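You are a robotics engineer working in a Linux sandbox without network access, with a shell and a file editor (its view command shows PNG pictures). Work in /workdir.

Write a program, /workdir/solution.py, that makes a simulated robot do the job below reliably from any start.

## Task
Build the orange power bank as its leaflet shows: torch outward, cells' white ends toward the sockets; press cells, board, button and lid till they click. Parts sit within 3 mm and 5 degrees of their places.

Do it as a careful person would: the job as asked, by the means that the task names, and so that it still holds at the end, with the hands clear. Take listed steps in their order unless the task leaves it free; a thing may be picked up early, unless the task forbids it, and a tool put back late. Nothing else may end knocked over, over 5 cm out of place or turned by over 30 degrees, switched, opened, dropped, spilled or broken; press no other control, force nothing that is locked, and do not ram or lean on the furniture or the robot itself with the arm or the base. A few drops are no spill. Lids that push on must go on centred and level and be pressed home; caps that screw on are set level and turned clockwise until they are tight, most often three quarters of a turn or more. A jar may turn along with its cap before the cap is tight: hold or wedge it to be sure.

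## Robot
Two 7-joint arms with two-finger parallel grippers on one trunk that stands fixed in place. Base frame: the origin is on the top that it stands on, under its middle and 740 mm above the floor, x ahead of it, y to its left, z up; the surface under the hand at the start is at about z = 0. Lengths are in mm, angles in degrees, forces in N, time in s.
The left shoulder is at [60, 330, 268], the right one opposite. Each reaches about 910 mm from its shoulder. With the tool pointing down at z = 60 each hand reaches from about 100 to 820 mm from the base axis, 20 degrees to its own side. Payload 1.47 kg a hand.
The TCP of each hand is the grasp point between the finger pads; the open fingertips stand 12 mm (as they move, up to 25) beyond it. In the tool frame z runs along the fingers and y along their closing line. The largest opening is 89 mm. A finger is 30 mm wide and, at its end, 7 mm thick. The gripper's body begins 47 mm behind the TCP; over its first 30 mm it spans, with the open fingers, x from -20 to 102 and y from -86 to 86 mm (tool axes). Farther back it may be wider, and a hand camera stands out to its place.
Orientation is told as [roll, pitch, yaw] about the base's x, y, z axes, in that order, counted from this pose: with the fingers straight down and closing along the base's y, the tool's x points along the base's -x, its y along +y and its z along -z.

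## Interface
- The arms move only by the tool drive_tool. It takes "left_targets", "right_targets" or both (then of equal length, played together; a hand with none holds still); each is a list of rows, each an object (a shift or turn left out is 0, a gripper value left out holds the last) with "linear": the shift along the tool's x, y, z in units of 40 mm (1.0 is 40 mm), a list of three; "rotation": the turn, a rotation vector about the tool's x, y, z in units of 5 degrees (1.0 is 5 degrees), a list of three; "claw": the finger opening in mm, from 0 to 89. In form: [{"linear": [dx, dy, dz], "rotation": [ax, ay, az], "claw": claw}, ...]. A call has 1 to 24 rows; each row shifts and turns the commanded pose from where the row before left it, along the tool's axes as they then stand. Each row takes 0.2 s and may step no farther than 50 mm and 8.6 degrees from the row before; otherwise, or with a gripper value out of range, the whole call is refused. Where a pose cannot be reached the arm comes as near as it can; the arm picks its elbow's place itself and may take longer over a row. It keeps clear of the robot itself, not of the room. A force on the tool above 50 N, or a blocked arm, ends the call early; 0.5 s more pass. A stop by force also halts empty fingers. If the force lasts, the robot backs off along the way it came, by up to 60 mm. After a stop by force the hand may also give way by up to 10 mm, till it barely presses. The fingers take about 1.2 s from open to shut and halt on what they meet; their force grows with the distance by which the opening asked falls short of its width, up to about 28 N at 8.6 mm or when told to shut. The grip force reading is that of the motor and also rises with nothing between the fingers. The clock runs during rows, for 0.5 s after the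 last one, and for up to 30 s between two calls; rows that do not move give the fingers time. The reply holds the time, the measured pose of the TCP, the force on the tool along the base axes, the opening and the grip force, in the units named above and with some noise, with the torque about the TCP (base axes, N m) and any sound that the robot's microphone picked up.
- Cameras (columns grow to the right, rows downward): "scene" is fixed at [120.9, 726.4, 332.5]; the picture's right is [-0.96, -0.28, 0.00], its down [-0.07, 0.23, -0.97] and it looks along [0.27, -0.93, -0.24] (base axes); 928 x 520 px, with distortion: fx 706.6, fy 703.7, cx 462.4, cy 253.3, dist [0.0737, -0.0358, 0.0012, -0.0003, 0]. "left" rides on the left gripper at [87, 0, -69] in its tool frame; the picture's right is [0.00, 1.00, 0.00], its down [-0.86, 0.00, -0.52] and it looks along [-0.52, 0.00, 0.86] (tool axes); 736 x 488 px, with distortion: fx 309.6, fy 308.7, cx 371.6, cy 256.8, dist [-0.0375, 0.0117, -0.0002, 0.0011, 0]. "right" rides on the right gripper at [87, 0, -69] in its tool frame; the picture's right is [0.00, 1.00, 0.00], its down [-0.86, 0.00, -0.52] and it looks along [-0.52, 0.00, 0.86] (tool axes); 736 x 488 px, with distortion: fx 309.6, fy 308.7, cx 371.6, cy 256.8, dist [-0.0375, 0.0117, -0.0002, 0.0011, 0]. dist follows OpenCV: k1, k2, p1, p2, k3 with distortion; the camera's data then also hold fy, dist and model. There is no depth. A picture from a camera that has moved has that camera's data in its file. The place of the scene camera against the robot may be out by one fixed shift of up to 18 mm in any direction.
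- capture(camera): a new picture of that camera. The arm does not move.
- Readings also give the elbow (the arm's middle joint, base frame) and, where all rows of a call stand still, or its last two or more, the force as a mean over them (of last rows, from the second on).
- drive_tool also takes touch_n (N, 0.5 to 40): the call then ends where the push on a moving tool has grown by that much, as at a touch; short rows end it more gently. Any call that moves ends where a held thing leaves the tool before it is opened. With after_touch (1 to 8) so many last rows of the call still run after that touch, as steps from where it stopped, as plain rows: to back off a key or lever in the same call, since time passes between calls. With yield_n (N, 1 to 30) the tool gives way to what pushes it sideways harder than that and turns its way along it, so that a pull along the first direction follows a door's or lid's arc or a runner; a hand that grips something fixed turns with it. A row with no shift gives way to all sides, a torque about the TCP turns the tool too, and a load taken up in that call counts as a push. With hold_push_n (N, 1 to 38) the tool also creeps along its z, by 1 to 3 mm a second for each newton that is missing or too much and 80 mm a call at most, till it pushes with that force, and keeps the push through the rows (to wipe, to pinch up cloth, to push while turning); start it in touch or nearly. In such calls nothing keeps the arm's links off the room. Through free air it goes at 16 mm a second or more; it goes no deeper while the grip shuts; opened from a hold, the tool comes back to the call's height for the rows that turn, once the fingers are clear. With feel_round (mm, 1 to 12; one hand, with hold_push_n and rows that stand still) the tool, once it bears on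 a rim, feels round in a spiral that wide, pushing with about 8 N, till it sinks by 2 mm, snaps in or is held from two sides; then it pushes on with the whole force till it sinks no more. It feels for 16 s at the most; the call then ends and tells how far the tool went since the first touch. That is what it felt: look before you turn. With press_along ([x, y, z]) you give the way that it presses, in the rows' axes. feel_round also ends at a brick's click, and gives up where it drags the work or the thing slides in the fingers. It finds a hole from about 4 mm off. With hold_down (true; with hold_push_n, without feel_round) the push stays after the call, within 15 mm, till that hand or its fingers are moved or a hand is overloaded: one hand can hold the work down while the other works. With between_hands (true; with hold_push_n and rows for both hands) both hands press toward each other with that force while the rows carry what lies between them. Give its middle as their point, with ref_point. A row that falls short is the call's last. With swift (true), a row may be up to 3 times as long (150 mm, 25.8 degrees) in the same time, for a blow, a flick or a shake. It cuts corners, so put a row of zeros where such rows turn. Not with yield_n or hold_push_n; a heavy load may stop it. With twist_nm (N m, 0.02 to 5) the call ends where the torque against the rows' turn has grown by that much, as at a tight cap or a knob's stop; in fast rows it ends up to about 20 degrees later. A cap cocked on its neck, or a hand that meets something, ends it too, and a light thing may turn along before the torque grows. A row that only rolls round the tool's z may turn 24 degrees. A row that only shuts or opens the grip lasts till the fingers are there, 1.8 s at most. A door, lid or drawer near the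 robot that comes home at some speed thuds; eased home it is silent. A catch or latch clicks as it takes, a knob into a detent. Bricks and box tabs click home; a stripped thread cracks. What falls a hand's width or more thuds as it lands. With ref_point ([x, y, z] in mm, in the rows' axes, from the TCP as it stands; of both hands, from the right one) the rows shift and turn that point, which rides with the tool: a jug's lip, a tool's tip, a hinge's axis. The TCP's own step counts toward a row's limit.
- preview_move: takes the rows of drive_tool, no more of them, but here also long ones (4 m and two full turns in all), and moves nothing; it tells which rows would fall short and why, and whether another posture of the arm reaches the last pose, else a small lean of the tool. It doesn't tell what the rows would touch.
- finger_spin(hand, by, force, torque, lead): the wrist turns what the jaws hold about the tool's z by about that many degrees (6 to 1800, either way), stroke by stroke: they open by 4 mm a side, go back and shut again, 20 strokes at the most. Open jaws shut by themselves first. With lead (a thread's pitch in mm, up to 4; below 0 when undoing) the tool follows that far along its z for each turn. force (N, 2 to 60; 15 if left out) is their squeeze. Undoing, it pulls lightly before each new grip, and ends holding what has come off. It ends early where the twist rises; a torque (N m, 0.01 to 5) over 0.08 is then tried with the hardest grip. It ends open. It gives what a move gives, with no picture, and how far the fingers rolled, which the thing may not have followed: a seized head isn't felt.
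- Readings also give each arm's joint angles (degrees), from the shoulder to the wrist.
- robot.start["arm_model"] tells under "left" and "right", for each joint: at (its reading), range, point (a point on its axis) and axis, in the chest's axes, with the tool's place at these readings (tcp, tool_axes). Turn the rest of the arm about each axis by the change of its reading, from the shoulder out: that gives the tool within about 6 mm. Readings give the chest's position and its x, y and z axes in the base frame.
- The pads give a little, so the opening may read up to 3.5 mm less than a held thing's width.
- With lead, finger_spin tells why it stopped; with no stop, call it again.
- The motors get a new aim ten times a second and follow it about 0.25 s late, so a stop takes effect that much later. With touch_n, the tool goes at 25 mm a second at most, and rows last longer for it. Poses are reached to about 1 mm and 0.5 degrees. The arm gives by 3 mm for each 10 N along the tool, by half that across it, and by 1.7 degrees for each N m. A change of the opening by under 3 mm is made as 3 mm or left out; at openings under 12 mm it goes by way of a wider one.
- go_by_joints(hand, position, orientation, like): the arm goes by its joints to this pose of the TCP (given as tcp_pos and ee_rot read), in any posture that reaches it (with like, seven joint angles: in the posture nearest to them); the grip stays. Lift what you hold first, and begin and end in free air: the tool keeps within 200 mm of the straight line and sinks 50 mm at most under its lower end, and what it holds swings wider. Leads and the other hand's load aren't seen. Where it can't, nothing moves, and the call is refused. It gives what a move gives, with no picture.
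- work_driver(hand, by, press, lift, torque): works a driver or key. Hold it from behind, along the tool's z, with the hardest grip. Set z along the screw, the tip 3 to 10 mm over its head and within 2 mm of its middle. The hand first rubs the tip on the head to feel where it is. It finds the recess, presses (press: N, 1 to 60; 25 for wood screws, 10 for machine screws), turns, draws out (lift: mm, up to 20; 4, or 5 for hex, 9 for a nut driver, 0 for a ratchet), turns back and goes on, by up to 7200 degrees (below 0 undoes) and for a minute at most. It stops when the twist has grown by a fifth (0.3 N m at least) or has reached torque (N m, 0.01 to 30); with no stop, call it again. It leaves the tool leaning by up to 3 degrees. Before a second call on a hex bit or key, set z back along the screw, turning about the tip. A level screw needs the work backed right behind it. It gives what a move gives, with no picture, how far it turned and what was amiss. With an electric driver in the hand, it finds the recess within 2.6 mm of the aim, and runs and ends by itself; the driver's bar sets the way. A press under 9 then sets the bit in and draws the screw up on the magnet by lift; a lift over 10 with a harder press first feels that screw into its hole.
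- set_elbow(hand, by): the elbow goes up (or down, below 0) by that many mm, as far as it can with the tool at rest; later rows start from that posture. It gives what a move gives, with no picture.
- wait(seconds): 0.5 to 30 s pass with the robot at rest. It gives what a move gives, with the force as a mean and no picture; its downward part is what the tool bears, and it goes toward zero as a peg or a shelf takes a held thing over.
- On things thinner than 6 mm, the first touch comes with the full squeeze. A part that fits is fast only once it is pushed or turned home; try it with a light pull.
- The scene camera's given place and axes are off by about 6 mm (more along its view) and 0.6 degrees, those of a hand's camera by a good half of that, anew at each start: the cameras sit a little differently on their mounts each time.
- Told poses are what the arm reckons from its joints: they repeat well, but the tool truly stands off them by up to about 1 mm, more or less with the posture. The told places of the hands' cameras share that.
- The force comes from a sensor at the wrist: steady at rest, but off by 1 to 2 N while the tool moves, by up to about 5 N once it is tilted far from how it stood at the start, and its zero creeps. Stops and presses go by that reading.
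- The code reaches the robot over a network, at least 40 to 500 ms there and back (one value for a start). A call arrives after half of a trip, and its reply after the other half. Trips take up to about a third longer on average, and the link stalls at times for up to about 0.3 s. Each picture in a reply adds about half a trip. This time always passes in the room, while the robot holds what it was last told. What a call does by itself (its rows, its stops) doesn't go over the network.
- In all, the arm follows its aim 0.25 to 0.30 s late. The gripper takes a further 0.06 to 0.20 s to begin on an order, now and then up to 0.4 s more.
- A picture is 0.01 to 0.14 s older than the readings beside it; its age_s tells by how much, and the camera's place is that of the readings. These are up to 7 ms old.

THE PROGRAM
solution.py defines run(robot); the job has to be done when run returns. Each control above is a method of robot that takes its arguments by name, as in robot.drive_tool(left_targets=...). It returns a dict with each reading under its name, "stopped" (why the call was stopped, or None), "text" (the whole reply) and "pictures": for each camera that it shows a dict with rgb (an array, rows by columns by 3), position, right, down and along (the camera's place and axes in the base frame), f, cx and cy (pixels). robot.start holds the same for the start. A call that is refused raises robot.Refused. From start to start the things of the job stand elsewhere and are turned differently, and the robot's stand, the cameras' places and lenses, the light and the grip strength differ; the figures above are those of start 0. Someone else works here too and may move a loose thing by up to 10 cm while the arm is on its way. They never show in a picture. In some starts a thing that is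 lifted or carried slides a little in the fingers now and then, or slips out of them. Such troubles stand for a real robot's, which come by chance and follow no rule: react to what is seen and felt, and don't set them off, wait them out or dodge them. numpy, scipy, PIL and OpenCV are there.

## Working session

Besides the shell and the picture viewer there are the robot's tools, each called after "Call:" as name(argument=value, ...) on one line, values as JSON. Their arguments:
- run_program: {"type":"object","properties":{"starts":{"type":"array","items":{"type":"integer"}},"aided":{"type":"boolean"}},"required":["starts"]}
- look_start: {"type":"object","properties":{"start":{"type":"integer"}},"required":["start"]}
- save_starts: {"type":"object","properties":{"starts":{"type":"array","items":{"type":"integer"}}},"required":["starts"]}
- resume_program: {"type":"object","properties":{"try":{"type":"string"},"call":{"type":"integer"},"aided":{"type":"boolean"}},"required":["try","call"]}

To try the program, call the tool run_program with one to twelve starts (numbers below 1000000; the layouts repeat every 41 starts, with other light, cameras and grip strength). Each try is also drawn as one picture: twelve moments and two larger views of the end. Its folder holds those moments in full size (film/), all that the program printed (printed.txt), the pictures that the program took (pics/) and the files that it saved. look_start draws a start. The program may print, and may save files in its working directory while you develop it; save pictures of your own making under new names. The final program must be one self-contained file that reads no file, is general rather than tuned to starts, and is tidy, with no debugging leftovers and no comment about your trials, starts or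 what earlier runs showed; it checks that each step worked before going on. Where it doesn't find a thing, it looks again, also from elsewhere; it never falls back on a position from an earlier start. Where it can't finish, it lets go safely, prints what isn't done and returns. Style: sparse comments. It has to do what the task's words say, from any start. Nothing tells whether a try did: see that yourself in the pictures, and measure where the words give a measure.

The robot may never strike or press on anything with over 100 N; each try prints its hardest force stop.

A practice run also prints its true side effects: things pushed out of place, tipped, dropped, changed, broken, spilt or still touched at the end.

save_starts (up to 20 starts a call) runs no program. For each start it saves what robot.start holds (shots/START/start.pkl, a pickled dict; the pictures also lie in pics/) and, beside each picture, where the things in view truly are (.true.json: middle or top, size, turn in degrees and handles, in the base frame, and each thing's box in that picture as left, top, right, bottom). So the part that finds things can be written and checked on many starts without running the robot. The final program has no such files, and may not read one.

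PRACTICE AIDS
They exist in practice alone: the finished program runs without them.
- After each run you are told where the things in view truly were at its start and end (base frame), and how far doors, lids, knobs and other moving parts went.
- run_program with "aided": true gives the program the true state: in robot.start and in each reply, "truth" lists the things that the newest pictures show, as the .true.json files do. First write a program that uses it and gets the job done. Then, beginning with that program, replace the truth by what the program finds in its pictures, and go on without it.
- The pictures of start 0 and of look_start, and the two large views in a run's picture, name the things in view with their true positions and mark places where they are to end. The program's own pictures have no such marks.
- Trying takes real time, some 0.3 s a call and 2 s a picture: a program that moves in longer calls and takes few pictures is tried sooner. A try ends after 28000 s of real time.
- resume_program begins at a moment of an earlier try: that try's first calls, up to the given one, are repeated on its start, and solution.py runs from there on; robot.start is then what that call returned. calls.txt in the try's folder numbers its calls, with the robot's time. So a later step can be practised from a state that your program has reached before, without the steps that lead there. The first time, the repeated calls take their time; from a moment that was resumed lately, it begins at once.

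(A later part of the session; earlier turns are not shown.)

```bash
cd /workdir; ls; wc -l src/*.py; cat mk.sh final.sh
```

```text
__pycache__
dev
final.sh
mk.sh
pics
runs
shots
solution.py
src
start0
   377 src/a_kin.py
   142 src/b_arms.py
   286 src/c_see.py
   242 src/d_parts.py
   299 src/e_find.py
   831 src/f_job.py
    11 src/g_run.py
  2188 total
cat src/a_kin.py src/b_arms.py src/c_see.py src/d_parts.py src/e_find.py src/f_job.py dev/dev.py $2 > solution.py
printf 'def run(robot):\n    %s\n' "$1" >> solution.py
python3 -m py_compile solution.py
cat src/a_kin.py src/b_arms.py src/c_see.py src/d_parts.py src/e_find.py src/f_job.py src/g_run.py | grep -v '^ *self\.note(' > solution.py
python3 -m py_compile solution.py
```

```bash
cd /workdir; cat src/f_job.py | sed -n 1,520p
```

```text
# ---------------------------------------------------------------- the job

HOVER = 42.0
ROCKING = 4.0
SURVEYS = [(340, [(290, 320), (290, 120), (320, 520)]), (270, [(200, 480), (370, 400), (200, 250), (370, 170)])]
SQUEEZE = {"pad": 4.5}
SIDE_VIEWS = [(-55, 42), (-25, 45), (10, 45), (-55, 0), (35, 0)]
LID_VIEWS = [(-10, 80), (-45, 76), (25, 76), (-10, 68), (-70, 68), (50, 68)]
Reach = collections.namedtuple("Reach", "cost pose posture opening lift")
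NO_REACH = Reach(np.inf, None, None, None, None)
Plan = collections.namedtuple("Plan", "cost hand thing grasp pick put")


def finger_room(tool, opening, things, heights=(0, 5, 10, 16)):
    """The least gap that the fingers keep to the table and to these things as they come down to a pose."""
    fingers = finger_shape(round(opening))
    points = apply(tool @ FINGER_SEAT, np.vstack([fingers.points[::2], fingers.hull[-32:]]))
    gap = points[:, 2].min()
    balls = BALLS[BALLS[:, 0] == 7]
    points = np.vstack([points + h * UP for h in heights] + [apply(tool, balls[:, 1:4])])
    radii = np.r_[np.zeros(len(points) - len(balls)), balls[:, 4] + 2]
    for thing in things:
        if norm(thing.pose[:2, 3] - tool[:2, 3]) < 240:
            gap = min(gap, (thing.shape.distance(apply(inv(thing.pose), points)) - radii).min())
    return gap


def least_lift(kind, tool, opening, things):
    """How far over its place a part has to be let go so that the fingers can open."""
    lifts = np.arange(0, {"cell": 13.5, "pad": 6}.get(kind, 2.5), 0.5)
    return next((h for h in lifts if finger_room(raised(tool, h), opening, things, (0, 3)) > 0.3), np.inf)


def rear_of(thing, pose):
    return apply(pose, thing.shape.corners)[:, 0].min()


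def level(pose):
    return flat(*pose[:3, 3], yaw_of(pose))


class Builder(Arms):
    def __init__(self, robot):
        super().__init__(robot)
        self.mount = {}
        self.hand = "left"
        self.shell = None
        self.todo = list(STEPS)
        self.loose, self.fitted, self.rests = [], [], {}
        self.lost, self.misread, self.barred = {}, [], []
        self.stale, self.settled = True, False
        self.clicks_before, self.fumbles, self.pad_alarms = 0, 0, 0

    def built(self):
        return [Thing(thing.kind, self.shell.pose @ thing.pose) for thing in self.fitted]

    def around(self, but=None):
        things = self.loose + list(self.rests.values()) + FIXTURES + [self.shell]
        return [thing for thing in things + (self.built() if but is not self.shell else []) if thing is not but]

    def clicked(self):
        return self.clicks > self.clicks_before

    def held(self, shot):
        return [Thing(self.load.thing.kind, shot.tool @ self.load.offset)] if self.load else []

    # ------------------------------------------------------------ looking

    def look(self, hand):
        self.read(self.robot.wait(seconds=0.5))
        picture = self.robot.capture(camera=hand)["pictures"][hand]
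        shot = Shot(picture, self.pose(hand)[:3, 3], self.width(hand), self.mount.get(hand, NOMINAL_MOUNT))
        shot.blinds = [(finger_shape(round(shot.opening)), shot.tool @ FINGER_SEAT, 1.0)]
        return shot

    def find_room(self):
        """Places the room by the work mat, as the hands see it from where they stand or from higher up."""
        for _ in range(3):
            with contextlib.suppress(Missing):
                return Room(np.array(mat_corner([self.look(hand) for hand in HANDS])) - [6, 0])
            for hand in HANDS:
                self.line(hand, raised(self.aim[hand], 30))
        raise Trouble("the work mat is not to be seen")

    def calibrate(self, hand):
        """Finds how the camera sits on the hand from where it sees the fingers."""
        views = []
        for opening in (89, 50, 15):
            self.claw(hand, opening)
            shot = self.look(hand)
            shot.camera, shot.blinds = NOMINAL_MOUNT, []
            views.append((shot, finger_shape(shot.opening)))
        seat, _ = fit(views, FINGER_SEAT, [4, 3, 4, 0.4, 0.4, 0.4])
        seat, share = fit(views, seat, [1, 1, 1, 0.3, 0.3, 0.3], False)
        self.note("calibrated", hand, share, untwist(inv(FINGER_SEAT) @ seat))
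        if share < 0.6:
            raise Trouble("the %s camera does not see its fingers" % hand)
        self.mount[hand] = FINGER_SEAT @ inv(seat) @ NOMINAL_MOUNT

    def view_from(self, x, y, height, hands=HANDS):
        """Pictures (one, or none if it is out of reach) from over this point of the table."""
        options = []
        for hand in [self.load.hand] if self.load else hands:
            for yaw, lean in itertools.product((0, 180, 90, -90), (28, 16)):
                tool = down(0, 0, 0, yaw) @ frame(rot=turn_about(1, lean))
                camera = tool @ NOMINAL_MOUNT
                tool[:3, 3] = np.array([x, y, 0]) + camera[:3, 2] * height / camera[2, 2] - camera[:3, 3]
                cost, chain = choose_posture(self.room, hand, [tool], PARKED[other(hand)], self.bulk(hand), self.joints(hand), 4.0)
                if chain:
                    options.append((cost + 30 * (hand != self.hand) + 30 * (yaw % 180 != 0) - lean, hand, chain[0]))
        for _, hand, posture in sorted(options, key=lambda option: option[0])[:3]:
            try:
                self.go(hand, posture)
            except Barred:
                continue
            if not self.load:
                self.claw(hand, 0)
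            shot = self.look(hand)
            return [shot.among(FIXTURES + self.held(shot), 2.0)]
        return []

    def wanted(self):
        """The parts still to be fitted that are not in a hand."""
        return collections.Counter(kind for kind, _ in self.todo) - collections.Counter([self.load.thing.part] if self.load else [])

    def lacking(self):
        return self.wanted() - collections.Counter(thing.part for thing in self.loose)

    def survey(self):
        """Looks the table over for the shell and for the parts that are still to be fitted."""
        self.rise(self.hand)
        shots = []
        for part, side in itertools.product(set(self.lost) & set(self.wanted()), SIDES):
            shots += self.view_from(self.lost[part][0, 3], self.lost[part][1, 3] + 60 * side, 220)
        for height, spots in SURVEYS:
            for x, y in spots:
                shots += self.view_from(x, self.room.mat_right + y, height)
            for _ in range(2):
                gap = Chart(shots, self.room).gap()
                shots += [] if gap is None else self.view_from(min(gap[0], self.room.front - 110), gap[1], height)
            if self.shell is None:
                self.room = Room(np.array(mat_corner(shots)) - [5, 0])
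            seen = self.take_stock(Chart(shots, self.room), thorough=height == SURVEYS[-1][0])
            self.note("stock", len(shots), int(seen), dict(self.lacking()))
            if seen and not self.lacking():
                break
        if self.shell is None:
            raise Missing("the shell is not to be seen")
        self.stale = False

    def take_stock(self, chart, thorough):
        """Brings the things' poses up to date and tells whether the shell was seen."""
        wanted = self.wanted() - collections.Counter({part: 2 for part in self.lost if part not in ("cell", "lid")})
        shells, self.loose = find_as_laid_out(chart, self.fitted, wanted, self.rests)
        self.shell = shells[0] if shells else self.shell
        if self.shell is None:
            return False
        for thing in self.loose:
            thing.stray = thing.part in self.lost
        for rest in self.rests.values() if self.lost else ():
            rest.pose = chart.follow(rest)
        for part in list(self.lacking().elements()):
            seats = [self.shell.pose @ seat for kind, seat in self.todo if kind == part]
            slots = []
            if part == "pad":
                slots = [seat @ flat(x, y) for seat in seats for x, y in ((0, 0), (0, -12), (0, 12), (-8, 0), (8, 0))]
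                slots += [rest.pose @ pad.pose for rest in self.rests.values() if rest.kind == "pad rest" for pad in RESTING_PADS]
            elif part in RACK:
                slots = seats + [rest.pose @ RACK[part] for rest in self.rests.values() if rest.kind == "plate rest"]
            if thorough or part in self.lost:
                self.loose += chart.hunt(part, self.lost.get(part, self.shell.pose), self.around(), self.misread, slots,
                                         0.14 if thorough else 0.25)
        return bool(shells)

    def side_looks(self, hand, shifts, count):
        """Pictures from beside the place where the hand hovers, one from each side at most."""
        home, posture, shots = self.aim[hand], self.joints(hand), {}
        ahead = unit(np.cross(home[:3, 1], -UP))
        for (along, across), side in itertools.product(shifts, SIDES):
            if len(shots) < count and side not in shots:
                if self.glide(hand, frame(along * ahead + side * across * np.cross(-UP, ahead)) @ home):
                    shots[side] = self.look(hand)
                self.travel(hand, posture)
        return list(shots.values())

    def sight(self, hand, thing):
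        """Measures a loose part from the hovering hand."""
        shots = self.side_looks(hand, SIDE_VIEWS, 1 + (thing.part in SLOTS or thing.stray)) + [self.look(hand)]
        shots = [shot.among(self.around(thing) + (self.built() if thing is self.shell else [])) for shot in shots]
        sigma = thing.play(3, 2 if thing.kind == "cell" or thing.stray else 1.5, 3)
        views = [(shot, thing.shape) for shot in shots]
        pose, share = fit(views, thing.pose, sigma)
        self.note("sight", thing.kind, thing.pose, pose, share)
        rivals = []
        if thing.kind == "torch plate":
            self.note("lens", "", lens_glow(shots, pose), lens_glow(shots, pose @ HALF_TURN))
            rivals = [(pose @ HALF_TURN, lens_glow(shots, pose @ HALF_TURN) - lens_glow(shots, pose) - 0.08)]
        elif thing.kind == "lying button":
            misfits = [sum(outline_misfit(shot, ROUND_TOPPED, T) for shot in shots) for T in (pose, pose @ HALF_TURN)]
            thing.sure -= misfits[0] - misfits[1]
            rivals = [(pose @ HALF_TURN, -thing.sure)]
            thing.sure = abs(thing.sure) + 0.1
            self.note("ends", thing.kind, misfits[0], misfits[1])
        elif thing.part not in ("shell", "pad", "button") and thing.kind not in SLOTS:
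            pattern = Pattern([Thing(thing.kind, np.eye(4))])
            merit = share + pattern.match(shots, pose) + 0.1 * (thing.kind not in FALLEN)
            fits = [fit(views, pose @ turn, sigma) for turn in [HALF_TURN] + MISTAKES.get(thing.kind, [])]
            rivals = [(turned, rival + pattern.match(shots, turned) - merit) for turned, rival in fits if rival > 0.5]
            self.note("way", thing.kind, merit, [round(lead, 2) for _, lead in rivals])
        for turned, lead in rivals:
            if lead > 0:
                thing.pose = turned if thing.stray else level(turned)
                raise Barred("the %s lies the other way round" % thing.part)
        if share < (0.65 if thing.part == "button" else 0.5):
            raise Missing("the %s is not where it was" % thing.part)
        thing.pose = level(pose) if thing.kind in SLOTS or (thing.kind in FALLEN and tilt_of(pose) < 3.5) else pose

    def sight_shell(self, shots, doubt, cover=()):
        """Measures the shell together with the parts that are fast in it, since its own ends are often hidden."""
        built = self.built()
        views = [(shot.among(built + self.held(shot) + list(cover), 1.0), self.shell.shape) for shot in shots]
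        for thing, placed in zip(self.fitted, built):
            if len(built) > 3 and thing.kind not in ("cell", "pad"):
                others = [t for t in built if t is not placed] + [self.shell, *cover]
                shape = Shape([solid.moved(thing.pose) for solid in thing.shape.solids], 3.0)
                views += [(shot.among(others + self.held(shot), 0.4), shape) for shot in shots]
        pose, share = (fit_lengthwise if doubt > 2 else fit)(views, self.shell.pose, [doubt, doubt, 0.8, 0.1, 0.1, doubt / 2])
        self.note("shell", "", self.shell.pose, pose, share)
        if share < 0.6:
            raise Missing("the shell is not where it was")
        self.shell.pose = level(pose)

    def sight_load(self, shot):
        """Measures how the part sits between the fingers."""
        load = self.load
        guess = shot.tool @ load.offset
        closing = np.abs(load.offset[1, :3])
        for doubt in (1.5, 4):
            pose, share = fit([(shot, load.thing.shape)], guess, doubt * np.r_[1.02 - closing, 0.03 + 1.4 * closing])
            self.note("load", load.thing.kind, guess, pose, share)
            if share > 0.65:
                if norm(apply(pose, load.thing.shape.corners) - apply(guess, load.thing.shape.corners)).max() > MANNERS[load.thing.kind].slide:
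                    load.offset = inv(shot.tool) @ pose
                    self.note("slid", load.thing.kind)
                return
        if share < 0.35 and load.thing.kind not in SLOTS:
            raise Stuck("the %s sits badly in the fingers" % load.thing.kind)

    # ------------------------------------------------------------ planning

    def is_barred(self, hand, tool):
        return any(h == hand and norm(untwist(inv(T) @ tool)) < 6 for h, T in self.barred)

    def posture(self, hand, tool, opening, near):
        if self.is_barred(hand, tool):
            return np.inf, None
        cost, chain = choose_posture(self.room, hand, [raised(tool, HOVER), tool], PARKED[other(hand)], finger_balls(opening), near, 4.0)
        return cost, chain and chain[0]

    def reach_part(self, hand, thing, grasp):
        best, things = NO_REACH, self.around(thing)
        for twin, price in twins_of(thing.kind):
            pose = thing.pose @ twin
            tool = pose @ grasp.pose
            gap, opening = max((min(finger_room(tool, w, things), 3) + w / 100, w)
                               for w in (max(grasp.width + slack, 14) for slack in ((7,) if grasp.probe else (12, 6))))
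            gap = min(gap, finger_room(tool, grasp.width, things, (0,)) + 1) if thing.stray else gap
            if price < best.cost and gap > 1.2 - 0.3 * grasp.probe:
                cost, posture = self.posture(hand, tool, opening, self.joints(hand))
                cost += price + 8 * max(0, 3 - gap) + 80 * max(0, 1.2 - gap) + 120 * grasp.probe * max(0, abs(tool[2, 1]) - 0.05)
                if cost < best.cost:
                    best = Reach(cost, pose, posture, opening, 0)
        return best

    def reach_place(self, hand, places, thing, hold, width, near):
        """The easiest of some (pose, price) places for a part held with the tool at this pose in its frame."""
        best, opening, things = NO_REACH, max(width + 4.5, 12), self.around(thing)
        for pose, price in places:
            tool = pose @ hold
            lift = least_lift(thing.kind, tool, opening, things)
            price += 3 * lift + 14 * max(0, lift - 6.5)
            if price < best.cost:
                cost, posture = self.posture(hand, raised(tool, lift), opening, near)
                if cost + price < best.cost:
                    best = Reach(cost + price, pose, posture, opening, lift)
        return best

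    def seats(self, kind, seat):
        return [(self.shell.pose @ seat @ twin, price) for twin, price in twins_of(kind)[:1 if kind == "button" else None]]

    def plan(self, things, places, direct=True):
        best = Plan(np.inf, *[None] * 5)
        for grasp in sorted(grasps_of(things[0].kind), key=lambda g: g.price) if places else ():
            for hand, thing in itertools.product(HANDS, things):
                apart = self.shell.shape.distance(apply(inv(self.shell.pose) @ thing.pose, thing.shape.corners)).min()
                price = grasp.price + 15 * (hand != self.hand) + np.clip(apart, 0, 30)
                if price < best.cost and (grasp.direct or not direct):
                    pick = self.reach_part(hand, thing, grasp)
                    if price + pick.cost < best.cost:
                        put = self.reach_place(hand, places, thing, grasp.pose, grasp.width, pick.posture)
                        if price + pick.cost + put.cost < best.cost:
                            best = Plan(price + pick.cost + put.cost, hand, thing, grasp, pick, put)
        return best

    def is_free(self, thing, pose, gap):
        outline = apply(pose, thing.shape.points[::3])
        nearest_first = sorted(self.around(thing), key=lambda t: norm((t.pose - pose)[:2, 3]))
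        return (outline[:, 0].max() < self.room.front and outline[:, 1].min() > self.room.mat_right
                and all(t.shape.distance(apply(inv(t.pose), outline)).min() > gap for t in nearest_first))

    def free_spots(self, thing):
        """Places on the table, nearest to the shell first, where a part would lie well apart from all else."""
        grid = level_grid(0, (200, self.room.front - 90), self.room.mat_right + np.array([100, 540]), 25).reshape(-1, 3)
        for x, y, _ in grid[np.argsort(norm(grid - self.shell.pose[:3, 3]))]:
            poses = [flat(x, y, RESTING.get(thing.kind, 0), yaw_of(self.shell.pose) + a) for a in (0, 180, 90, 270)]
            poses = [T for T in poses if self.is_free(thing, T, 24)]
            if poses:
                yield poses

    def is_handy(self, pose, limit=100):
        """Whether every seat can be reached with an upright hand if the shell stands like this."""
        for kind, seat in sorted(self.todo, key=lambda step: -abs(step[1][0, 3])):
            tools = [(hand, pose @ seat @ twin @ grasp.pose, grasp.width + 5) for hand in HANDS for grasp in grasps_of(kind)
                     for twin, _ in twins_of(kind)[:2 if kind == "pad" else 1] if grasp.direct and grasp.price == 0]
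            if not any(self.posture(hand, tool, opening, None)[0] < limit for hand, tool, opening in tools):
                return False
        return True

    def is_easy(self, thing):
        return any(self.reach_part(hand, thing, grasp).cost < 90 for grasp in grasps_of(thing.kind) if grasp.direct for hand in HANDS)

    def order_lanes(self):
        """Leaves that lane of a bay for last over which the hand can lean more easily."""
        def effort(step):
            pose = self.shell.pose @ step[1] @ frame(rot=turn_about(0, -LEAN * np.sign(step[1][1, 3])))
            return min(self.posture(hand, pose @ grasp.pose, 23, None)[0] for hand in HANDS for grasp in grasps_of("cell") if grasp.direct)

        self.todo[:2] = sorted(self.todo[:2], key=effort, reverse=True)

    # ------------------------------------------------------------ handling

    def go(self, hand, posture):
        if np.abs(self.joints(other(hand)) - PARKED[other(hand)]).max() > 6:
            self.travel(other(hand), PARKED[other(hand)])
        self.hand = hand
        self.travel(hand, posture)
        if hand not in self.mount:
            self.calibrate(hand)

    def make_ready(self, hand, opening):
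        if hand not in self.mount:
            self.view_from(330, self.room.mat_right + 280, 300, [hand])
        self.claw(hand, opening)

    def hover(self, hand, posture, tool):
        try:
            self.go(hand, posture)
            if not self.open_line(hand, tool):
                raise Barred("the %s hand cannot come down there" % hand)
        except Barred:
            self.barred.append((hand, tool))
            raise

    def take(self, plan):
        hand, thing, grasp = plan.hand, plan.thing, plan.grasp
        thing.pose = plan.pick.pose
        self.make_ready(hand, plan.pick.opening)
        self.hover(hand, plan.pick.posture, thing.pose @ grasp.pose)
        self.claw(hand, plan.pick.opening)
        seen, self.clicks_before = False, self.clicks
        try:
            self.sight(hand, thing)
            seen = True
            offset = self.grip(hand, thing, grasp, plan.pick.opening)
        except Missing:
            self.lost[thing.part] = thing.pose
            self.misread.append((thing, 0.06 if seen else 0.2))
            self.fumbles += seen
            raise
        self.fumbles = 0
        self.loose = [t for t in self.loose if t is not thing]
        self.load = Load(hand, thing, grasp, offset, self.width(hand))
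        self.line(hand, raised(self.aim[hand], 18), 4)
        if self.clicked() and thing is not self.shell:
            self.line(hand, raised(self.aim[hand], -18), 3, touch_n=4)
            self.release(plan.pick.opening)
            self.loose.append(thing)
            raise Barred("the %s has clicked in as it was taken" % thing.part)
        self.line(hand, raised(self.aim[hand], HOVER - 18))

    def grip(self, hand, thing, grasp, opening):
        """Shuts the hovering hand on a part and returns the part's pose in the tool's frame."""
        goal = thing.pose @ grasp.pose
        if thing.stray and finger_room(goal, opening, self.around(thing)) < -0.25 * grasp.probe:
            raise Barred("the fingers have no room beside the %s" % thing.part)
        self.line(hand, raised(goal, 22))
        if not self.line_up(hand, raised(goal, 0.4 * grasp.probe), (3, 0.8 if thing.kind in SLOTS else 2), 5):
            self.barred.append((hand, goal))
            self.line(hand, raised(goal, HOVER))
            raise Missing("the fingers met something on their way to the %s" % thing.part)
        growth = (tip_of(opening) - tip_of(grasp.width)) * goal[2, 2]
        if grasp.probe and self.line(hand, raised(goal, -grasp.probe - growth), 0.8, rest=1, touch_n=3):
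            self.note("table", thing.kind, goal, self.pose(hand), self.force(hand))
            self.line(hand, raised(self.aim[hand], growth - 0.2), rest=1)
        offset = inv(self.pose(hand)) @ thing.pose
        offset[1, 3], offset[:3, :3] = inv(grasp.pose)[1, 3], grasp.pose[:3, :3].T
        for _ in range(3):
            if not self.drive(hand, [{"claw": max(grasp.width - SQUEEZE.get(thing.kind, 9), 0)}, {}, {}]):
                break
        self.note("shut", thing.kind, goal, self.pose(hand), (self.width(hand), self.state[hand + "_grasp_force"], self.force(hand)))
        if abs(self.width(hand) - grasp.width + (2 if thing.kind == "pad" else 0.7)) > min(2, 0.5 * grasp.width):
            self.barred.append((hand, goal))
            self.claw(hand, opening)
            self.line(hand, raised(goal, HOVER))
            raise Missing("the fingers did not close on the %s" % thing.part)
        return offset

    def release(self, opening):
        hand, self.load = self.load.hand, None
        for _ in range(2):
            if not self.drive(hand, [{"claw": float(opening)}, {}, {}]):
                break
        self.line(hand, raised(self.aim[hand], 14), 4)
        self.line(hand, raised(self.aim[hand], HOVER - 14))

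    def line_up(self, hand, goal, leeway, touch=4):
        """Comes down to a pose, and again if the joints' friction leaves the tool beside it. Tells whether it came freely."""
        aim = goal
        for tries_left in range(3, -1, -1):
            if self.line(hand, aim, 3, rest=1, touch_n=touch):
                return False
            if (np.abs(self.stray(hand, goal)) < leeway).all() or not tries_left:
                return True
            aim = frame(0.7 * (goal - self.pose(hand))[:3, 3] * [1, 1, 0]) @ aim
            self.line(hand, raised(aim, 4), 4)

    def lower(self, goal, entry, stop):
        """Lowers the load till it touches, or to a height over the goal; a plate feels for its slot. Returns the height."""
        hand = self.load.hand
        if self.line_up(hand, raised(goal, entry), 0.45):
            self.line(hand, raised(self.aim[hand], stop - entry), 1.2, touch_n=4)
        if self.load.thing.kind in SLOTS and self.pose(hand)[2, 3] > goal[2, 3] + 3.5:
            self.note("feel", self.load.thing.kind, goal, self.pose(hand), 0)
            self.drive(hand, [{}, {}], hold_push_n=6, feel_round=3, press_along=(-UP @ goal[:3, :3]).tolist())
            self.aim[hand] = self.pose(hand)
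        self.note("down", self.load.thing.kind, goal, self.pose(hand), stop)
        return self.pose(hand)[2, 3] - goal[2, 3]

    def hook_on(self, goal, end):
        """Lowers the lid with one end low, draws that end up to its plate and levels it, so that the other end clears too."""
        def tool(inward, height, pitch):
            return goal @ offset @ frame((end * (93 - inward), 0, height), turn_about(1, end * pitch)) @ flat(-93 * end, 0) @ inv(offset)

        hand, offset = self.load.hand, self.load.offset
        self.line(hand, tool(-2, 22, 3.5), 8)
        if self.line_up(hand, tool(-2, 15, 3.5), (0.8, 0.4)):
            goal = self.aim[hand] @ inv(tool(-2, 15, 3.5)) @ goal
            if not (self.line(hand, tool(-2, 4.5, 3.5), 1.2, touch_n=4) or self.line(hand, tool(1.2, 4.5, 3.5), 1)):
                self.shell.pose = self.shell.pose @ flat(-1.6 * end, 0)
                if not self.line(hand, tool(2.5, 4.5, 0), 1, touch_n=6):
                    self.line(hand, tool(1.4, -1.5, 0), 1.2, touch_n=4)
        self.note("down", "lid", goal, self.pose(hand), end)
        return self.pose(hand)[2, 3] - goal[2, 3]

    def set_down(self, put):
        load = self.load
        goal = put.pose @ inv(load.offset)
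        self.hover(load.hand, put.posture, raised(goal, put.lift))
        self.line(load.hand, raised(goal, 22))
        self.lower(goal, 14, put.lift or -4)
        if load.thing.kind == "shell":
            self.shell.pose = put.pose
        else:
            self.loose.append(load.thing.put_at(put.pose))
        self.release(max(load.grasp.width + 8, 14))

    def put_back(self):
        """Sets the load down where it came from, or else on a free spot."""
        load = self.load
        self.rise(load.hand)
        for poses in itertools.islice(itertools.chain([[load.thing.pose]] * (not load.thing.stray), self.free_spots(load.thing)), 20):
            places = [(pose, 0) for pose in poses]
            put = self.reach_place(load.hand, places, load.thing, inv(load.offset), load.grasp.width, self.joints(load.hand))
            if put.posture is not None:
                with contextlib.suppress(Barred):
                    return self.set_down(put)
        for poses in itertools.islice(self.free_spots(load.thing), 0, 60, 3):
            tool = frame((poses[0] - self.aim[load.hand] @ load.offset)[:3, 3] * [1, 1, 0]) @ self.aim[load.hand]
            if self.open_line(load.hand, tool):
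                self.line(load.hand, tool)
                self.lost[load.thing.part] = tool @ load.offset
                return self.let_down()
        raise Trouble("the %s cannot be set down" % load.thing.kind)

    def relay(self, things, stand=False):
        """Brings one of these parts to a spot where it is easier to take, standing it up if asked. Tells whether it could."""
        first = things[0]
        for poses in itertools.islice(self.free_spots(first), 0, 60, 3):
            poses = [pose @ first.standing() for pose in poses] if stand else poses
            plan = self.plan(things, [(pose, 0) for pose in poses if self.is_easy(first.put_at(pose))], direct=stand)
            self.note("plan", "relay" + " up" * stand, plan)
            if plan.hand:
                self.take(plan)
                self.set_down(plan.put)
                return True
        return False

    def shift_shell(self, needed=True):
        """Moves the shell, as little as will do, to where all its seats can be reached; best of all out in front of the robot."""
        options = []
        for dx, dy, turn in itertools.product(range(-140, 261, 20), range(-200, 201, 20), range(-90, 91, 15)):
            pose = frame((dx, dy, 0)) @ self.shell.pose @ flat(0, 0, 0, turn)
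            rear = rear_of(self.shell, pose)
            if (dx or dy or turn) and rear > (-20 if needed else 95):
                options.append((np.hypot(dx, dy) + 1.5 * abs(turn) + 2.5 * max(0, 130 - rear), pose))
        for gap, (_, pose) in itertools.product((28, 13 if needed else 20), sorted(options, key=lambda option: option[0])):
            if self.is_free(self.shell, pose, gap) and self.is_handy(pose, 45):
                plan = self.plan([self.shell], [(pose, 0)])
```

```bash
cd /workdir; cat src/f_job.py | sed -n 520,840p; cat src/g_run.py
```

```text
                plan = self.plan([self.shell], [(pose, 0)])
                self.note("plan", "shell to %d %d %d" % (*pose[:2, 3], yaw_of(pose)), plan)
                if plan.hand:
                    self.take(plan)
                    self.set_down(plan.put)
                    return True
        return False

    def shove(self, thing):
        """Pushes a part toward free room with the shut fingers, so that a standing plate falls over. Tells whether it could."""
        things, corners, standing = self.around(thing), apply(thing.pose, thing.shape.corners), thing.kind in SLOTS
        x, y, z = (corners.min(0) + corners.max(0)) / 2
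        for far, turn in itertools.product((22, 38, 55), (0, 180, 90, 270, 45, 135, 225, 315)[:2 if standing else None]):
            way = flat(x, y, 2 * z - 7 if standing else max(z - 1.5, 0.5), yaw_of(thing.pose) + turn)
            start, push = way @ flat(apply(inv(way), corners)[:, 0].min() - 12, 0, 0, 90), way[:3, 0] * far
            if not self.is_free(thing, frame(push) @ thing.pose, 10):
                continue
            tool = self.point_at(start, [grasp for grasp in POINTING if all(
                finger_room(frame(part * push + UP) @ start @ grasp.pose, 0, things) > 1 for part in (0, 0.5, 1))])
            if tool is not None:
                hand = self.hand
                self.line(hand, raised(tool, 25))
                if self.line(hand, tool, 2, rest=1, touch_n=3):
                    self.line(hand, raised(self.aim[hand], 1))
                self.line(hand, frame(push + 3 * unit(push)) @ self.aim[hand], 2.5, touch_n=8)
                self.line(hand, frame(-5 * unit(push)) @ self.aim[hand], 3)
                self.line(hand, raised(self.aim[hand], HOVER), 8)
                self.lost[thing.part] = frame(push) @ thing.pose
                return True
        return False

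    def make_room(self, thing):
        """Takes away a loose part, or the shell, that lies close beside a part. Tells whether it could."""
        def gap(neighbour):
            return neighbour.shape.distance(apply(inv(neighbour.pose) @ thing.pose, thing.shape.points[::3])).min()

        neighbours = [t for t in self.loose + [self.shell] if t.kind not in SLOTS and not beneath(t, thing.pose[None, :3, 3], 0)[0]]
        return any(self.shift_shell() if t is self.shell else self.relay([t]) for t in sorted(neighbours, key=gap) if t is not thing and gap(t) < 22)

    def fetch(self, kind, seat):
        for _ in range(7):
            things = [thing for thing in self.loose if thing.part == kind]
            in_the_way = [thing for thing in things if beneath(self.shell, apply(thing.pose, thing.shape.points[::5]), 0).any()]
            things = in_the_way or things
            if not things:
                raise Missing("no %s is to be seen" % kind)
            first = things[0]
            slotted = first.kind in SLOTS and any(beneath(t, first.pose[None, :3, 3], 0)[0] for t in (self.shell, *self.rests.values()))
            if first.kind in SLOTS and first.stray and not slotted and self.shove(first):
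                raise Missing("the %s had to be laid over to show which way is up" % kind)
            if first.stray and self.fumbles > 2 and not slotted and self.shove(first):
                self.fumbles = 0
                raise Missing("the %s had to be pushed clear" % kind)
            if first.kind in FALLEN:
                moved = (not first.stray and self.relay(things, stand=True)) or self.relay(things)
            elif (kind == "lid" and in_the_way or kind == "pad" and tilt_of(first.pose) > 6) and self.relay(things):
                moved = True
            else:
                plan = self.plan(things, self.seats(kind, seat))
                self.note("plan", kind, plan)
                if plan.hand:
                    return self.take(plan)
                moved = self.relay(things) if self.is_handy(self.shell.pose) else self.shift_shell()
            if not moved:
                if not slotted and self.shove(first):
                    raise Missing("the %s had to be pushed clear" % kind)
                if not self.make_room(first):
                    break
        self.barred.clear()
        raise Missing("the %s cannot be brought to its place" % kind)

    def in_slot(self, seat):
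        """Whether the held plate has sunk into its slot and not beside it. Feeling for the slot may have dragged the shell."""
        self.sight_shell([self.look(self.load.hand)], 3)
        off = inv(self.shell.pose @ seat) @ self.pose(self.load.hand) @ self.load.offset
        self.note("slot", self.load.thing.kind, round(off[0, 3], 1), round(off[1, 3], 1))
        return abs(off[0, 3]) < 2.4

    def check_pads(self, shots):
        """The pads lie loose, so one that has been shifted has to be laid again before the lid goes on."""
        built, count = self.built(), len(self.todo)
        for thing, pad in zip(self.fitted[-2:], built[-2:]):
            others = [t for t in built if t is not pad] + [self.shell]
            views = [(shot.among(others + self.held(shot)), pad.shape) for shot in shots]
            pose, share = fit_lengthwise(views, pad.pose, [2, 2, 0.7, 1, 1, 1.5])
            self.note("pads", "pad", pad.pose, pose, share)
            if share < 0.5 or norm((pose - pad.pose)[:2, 3]) > 3:
                self.fitted.remove(thing)
                self.todo.insert(0, ("pad", thing.pose))
                self.lost["pad"] = pose
        if len(self.todo) > count:
            self.pad_alarms += 1
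            raise Stuck("a pad has left its place")

    def insert(self, kind, seat):
        load, manner = self.load, MANNERS[kind]
        if load.thing.kind != kind or not load.grasp.direct:
            raise Stuck("the %s was on its way to the table" % load.thing.part)
        hand = load.hand
        put = self.reach_place(hand, self.seats(kind, seat), load.thing, inv(load.offset), load.grasp.width, self.joints(hand))
        if put.posture is None:
            raise Stuck("the %s cannot be put in as it is held" % kind)
        seat = inv(self.shell.pose) @ put.pose
        self.hover(hand, put.posture, raised(put.pose @ inv(load.offset), put.lift))
        for i, nudge in enumerate(manner.nudges):
            if i % 3 == 0 or kind == "lid":
                self.line(hand, raised(self.shell.pose @ seat @ inv(load.offset), HOVER), 8)
                shots = self.side_looks(hand, LID_VIEWS, 2) if kind == "lid" else []
                shot = self.look(hand)
                self.sight_load(shot)
                self.sight_shell(shots + [shot], 2.5)
                if kind == "lid" and self.pad_alarms < 4:
                    self.check_pads(shots + [shot])
            if kind != "lid":
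                self.line(hand, raised(self.shell.pose @ seat @ inv(load.offset), 24 if kind == "cell" else 17), 8)
                self.sight_shell([self.look(hand)], 2.5 if i else 1)
            goal = self.shell.pose @ seat @ flat(*nudge) @ inv(load.offset)
            lift = min(least_lift(kind, goal, put.opening, self.around()), put.lift + 4) if kind == "cell" else put.lift
            entry = max(lift, manner.entry) + 2.5
            height = self.hook_on(goal, SIDES[i % 2]) if kind == "lid" else self.lower(goal, entry, lift or -1.5 * (kind != "pad"))
            if kind in SLOTS:
                if -1.7 < height < manner.proud and self.in_slot(seat):
                    self.line(hand, raised(self.aim[hand], 1))
                    return self.release(put.opening)
            elif self.clicked() or height < max(manner.proud, lift + 1.2) or (kind == "cell" and i > 4 and height < entry):
                return self.release(put.opening)
            self.line(hand, raised(self.aim[hand], max(entry - height, 0) + 3), 4)
        raise Stuck("the %s does not go into its place" % kind)

    def check(self, kind, seat):
        """Looks whether the part sits in its place."""
        hand = self.hand
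        self.claw(hand, 30 if kind in SLOTS else 60)
        shot = self.look(hand)
        if kind != "lid":
            self.sight_shell([shot], 2.5, [Thing(kind, self.shell.pose @ seat)])
        views = [(shot.among([self.shell] + self.built()), SHAPES[kind])]
        place, turns = self.shell.pose @ seat, {"cell": (0.02, 1, 1.5), "button": (0.02, 0.02, 0.02)}.get(kind, (1, 1, 1.5))
        pose, share = (fit_lengthwise if kind == "pad" else fit)(views, place, np.r_[2, 2, 0.7, turns])
        self.note("check", kind, place, pose, share)
        self.note("paint", kind, Pattern([Thing(kind, np.eye(4))]).match([views[0][0]], pose))
        if share < (0.7 if kind == "pad" else 0.45):
            self.lost[kind] = place
            raise Missing("the %s is not in its place" % kind)
        askew = norm((pose - place)[:2, 3]) > MANNERS[kind].leeway or abs(wrap(yaw_of(pose) - yaw_of(place))) > 3.5
        if askew and not (kind in PRESS_SPOTS and self.clicked()):
            self.loose.append(Thing(kind, level(pose), kind not in SLOTS))
            raise Barred("the %s lies askew" % kind)

    def unhook(self, seat, tool):
        """Wipes the fingertips in over both ends of a cell's bay, so that an end that lies on a rib drops in."""
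        for side in SIDES:
            start, end = (frame(self.shell.pose[:3, :3] @ (side * x, 0, 4)) @ tool for x in (53, 39))
            self.line(self.hand, raised(tool, 16))
            if self.open_line(self.hand, start):
                self.line(self.hand, raised(start, 12))
                if not self.line(self.hand, start, 2, touch_n=3):
                    self.line(self.hand, end, 1.5, touch_n=6)
                self.line(self.hand, raised(self.aim[self.hand], 12), 4)
        self.line(self.hand, raised(tool, HOVER))
        self.check("cell", seat)

    def point_at(self, spot, grasps):
        """Brings a shut hand over a spot, held in the easiest of these ways, and returns the tool's pose on the spot."""
        options = [(*self.posture(hand, spot @ grasp.pose, 0, self.joints(hand)), hand, grasp) for hand in HANDS for grasp in grasps]
        for _, posture, hand, grasp in sorted((o for o in options if o[1] is not None), key=lambda o: o[0] + o[3].price):
            with contextlib.suppress(Barred):
                self.make_ready(hand, 0)
                self.hover(hand, posture, spot @ grasp.pose)
                return spot @ grasp.pose
        return None

    def poise(self, kind, seat, point):
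        """Readies a shut hand for pressing on a point of a seated part and returns the tool's pose there."""
        spot = self.shell.pose @ seat @ frame(point)
        for tool in (spot @ grasp.pose for grasp in POINTING):
            if norm(untwist(inv(self.aim[self.hand]) @ tool)[3:]) < 30 and self.open_line(self.hand, raised(tool, 20), tool, raised(tool, HOVER)):
                self.claw(self.hand, 0)
                return tool
        tool, before = self.point_at(spot, POINTING), self.shell.pose
        if tool is None:
            raise Trouble("no hand reaches the spot to be pressed")
        if kind != "lid":
            self.sight_shell([self.look(self.hand)], 2.5, [Thing(kind, before @ seat)])
        return self.shell.pose @ inv(before) @ tool

    def press(self, kind, seat):
        """Presses a part with the shut fingers till it clicks."""
        for spot in PRESS_SPOTS.get(kind, ()):
            if self.clicked():
                return
            goal = self.poise(kind, seat, spot)
            hand = self.hand
            self.line(hand, raised(goal, 20))
            if not self.line(hand, raised(goal, 10), 4, touch_n=3):
                self.line(hand, raised(goal, -3), 1.2, touch_n=3)
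            self.note("touch", kind, goal, self.pose(hand), self.force(hand))
            height = self.pose(hand)[2, 3] - goal[2, 3]
            if kind == "cell" and spot[0] == 0 and height > 2.5:
                self.unhook(seat, goal)
                continue
            if kind != "cell" and height > 4.5:
                self.line(hand, raised(goal, HOVER), 8)
                break
            for _ in range(16):
                force = self.force(hand)
                if self.clicked() or force[2] > 45 or self.pose(hand)[2, 3] < goal[2, 3] - 4.5:
                    break
                aside = ((goal - self.pose(hand))[:3, 3] + 0.15 * force) * [1, 1, 0]
                self.line(hand, frame(0.5 * aside - min(2.5, (49 - force[2]) / 3.5) * UP) @ self.aim[hand], 1.3, rest=1)
            self.note("pressed", kind, goal, self.pose(hand), (self.force(hand), self.clicked()))
            self.line(hand, raised(goal, 6), 4)
            self.line(hand, raised(goal, HOVER))
        if kind in PRESS_SPOTS and not self.clicked():
            upturned = kind == "button" and kind in self.lost
            self.loose.append(Thing("upturned button" if upturned else kind, self.shell.pose @ seat, True))
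            raise Barred("the %s does not click" % kind)

    def rock(self):
        """Tips the closed bank a little onto either end, so that a plate that leans in its slot falls upright."""
        plan = self.plan([self.shell], [(self.shell.pose, 0)])
        if not plan.hand:
            raise Missing("no hand reaches round the closed bank")
        hand, opening = plan.hand, plan.pick.opening
        self.make_ready(hand, opening)
        self.hover(hand, plan.pick.posture, self.shell.pose @ plan.grasp.pose)
        self.claw(hand, opening)
        self.sight_shell([self.look(hand)], 2.5)
        offset = self.grip(hand, self.shell, plan.grasp, opening)
        self.load, home = Load(hand, self.shell, plan.grasp, offset, self.width(hand)), self.aim[hand]
        for end in SIDES:
            edge = self.shell.pose @ flat(94 * end, 0)
            self.line(hand, edge @ frame(rot=turn_about(1, ROCKING * end)) @ inv(edge) @ home, 0.6, rest=2)
            self.line(hand, home, 0.6, rest=2)
        self.release(opening)
        self.settled = True

    def fallen_home(self):
        """Whether a part that is due lies in a seat already; that step is then brought forward."""
        for (i, (kind, seat)), thing in itertools.product(enumerate(self.todo), self.loose):
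            off = inv(self.shell.pose @ seat) @ thing.pose
            askew = abs(wrap(yaw_of(off), {"pad": 180, "button": 1}.get(kind, 360)))
            if (kind == thing.kind == self.todo[0][0] and (kind != "lid" or self.clicked()) and askew < 4 + 4 * self.clicked()
                    and norm(off[:2, 3]) < MANNERS[kind].leeway + 3 * self.clicked() and off[2, 3] < MANNERS[kind].proud):
                self.todo.insert(0, self.todo.pop(i))
                self.loose.remove(thing)
                return True
        return False

    def advance(self, trouble):
        """Fits the next part, after making up for the last trouble."""
        if isinstance(trouble, Stuck):
            self.put_back()
        surveyed = self.stale
        if surveyed:
            self.survey()
        if not self.todo:
            return self.rock()
        at_home = (surveyed or self.clicked()) and not self.load and self.fallen_home()
        if not (self.fitted or self.load or at_home):
            handy = self.is_handy(self.shell.pose)
            if not handy or rear_of(self.shell, self.shell.pose) < 70:
                self.shift_shell(needed=not handy)
        if not (self.load or at_home) and self.todo[0][0] == "cell" and self.wanted()["cell"] % 2 == 0:
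            self.order_lanes()
        kind, seat = self.todo[0]
        if at_home:
            tool = self.poise(kind, seat, (0, 0, 10))
            self.line(self.hand, raised(tool, HOVER))
        else:
            if not self.load:
                self.fetch(kind, seat)
            self.clicks_before = self.clicks
            self.insert(kind, seat)
        self.check(kind, seat)
        self.press(kind, seat)
        self.fitted.append(Thing(*self.todo.pop(0)))
        self.clicks_before = self.clicks

    def build(self):
        self.room = self.room or self.find_room()
        trouble, setbacks = None, collections.Counter()
        while not self.settled:
            try:
                self.advance(trouble)
                trouble = None
            except (Barred, Missing, Slipped, Stuck, np.linalg.LinAlgError, self.robot.Refused) as error:
                trouble = error
                self.note("again", trouble)
                self.stale |= not isinstance(error, Barred)
                setbacks[len(self.todo)] += 1 if isinstance(error, Barred) else 2
                if setbacks[len(self.todo)] > 36:
                    raise
                if isinstance(error, Slipped):
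                    self.lost[error.part] = error.pose
                    self.read(self.robot.wait(seconds=1.5))

    def let_down(self):
        hand = self.load.hand
        self.line(hand, raised(self.aim[hand], -self.aim[hand][2, 3]), 3, touch_n=4)
        self.release(min(self.width(hand) + 10, 89))

    def withdraw(self):
        """Sets down what a hand still holds and takes the hand away."""
        for way in (self.put_back, self.let_down):
            with contextlib.suppress(Trouble, self.robot.Refused):
                if self.load:
                    way()
        with contextlib.suppress(Trouble, self.robot.Refused):
            if self.room:
                self.rise(self.hand)
                self.travel(self.hand, PARKED[self.hand])


def run(robot):
    builder = Builder(robot)
    try:
        builder.build()
        print("The power bank is built.")
    except (Trouble, np.linalg.LinAlgError, robot.Refused) as error:
        left = ["fit the " + kind for kind, _ in builder.todo] + ["settle the plates"]
        print("Not finished: %s. Still to do: %s." % (error, ", ".join(left)))
    builder.withdraw()
```

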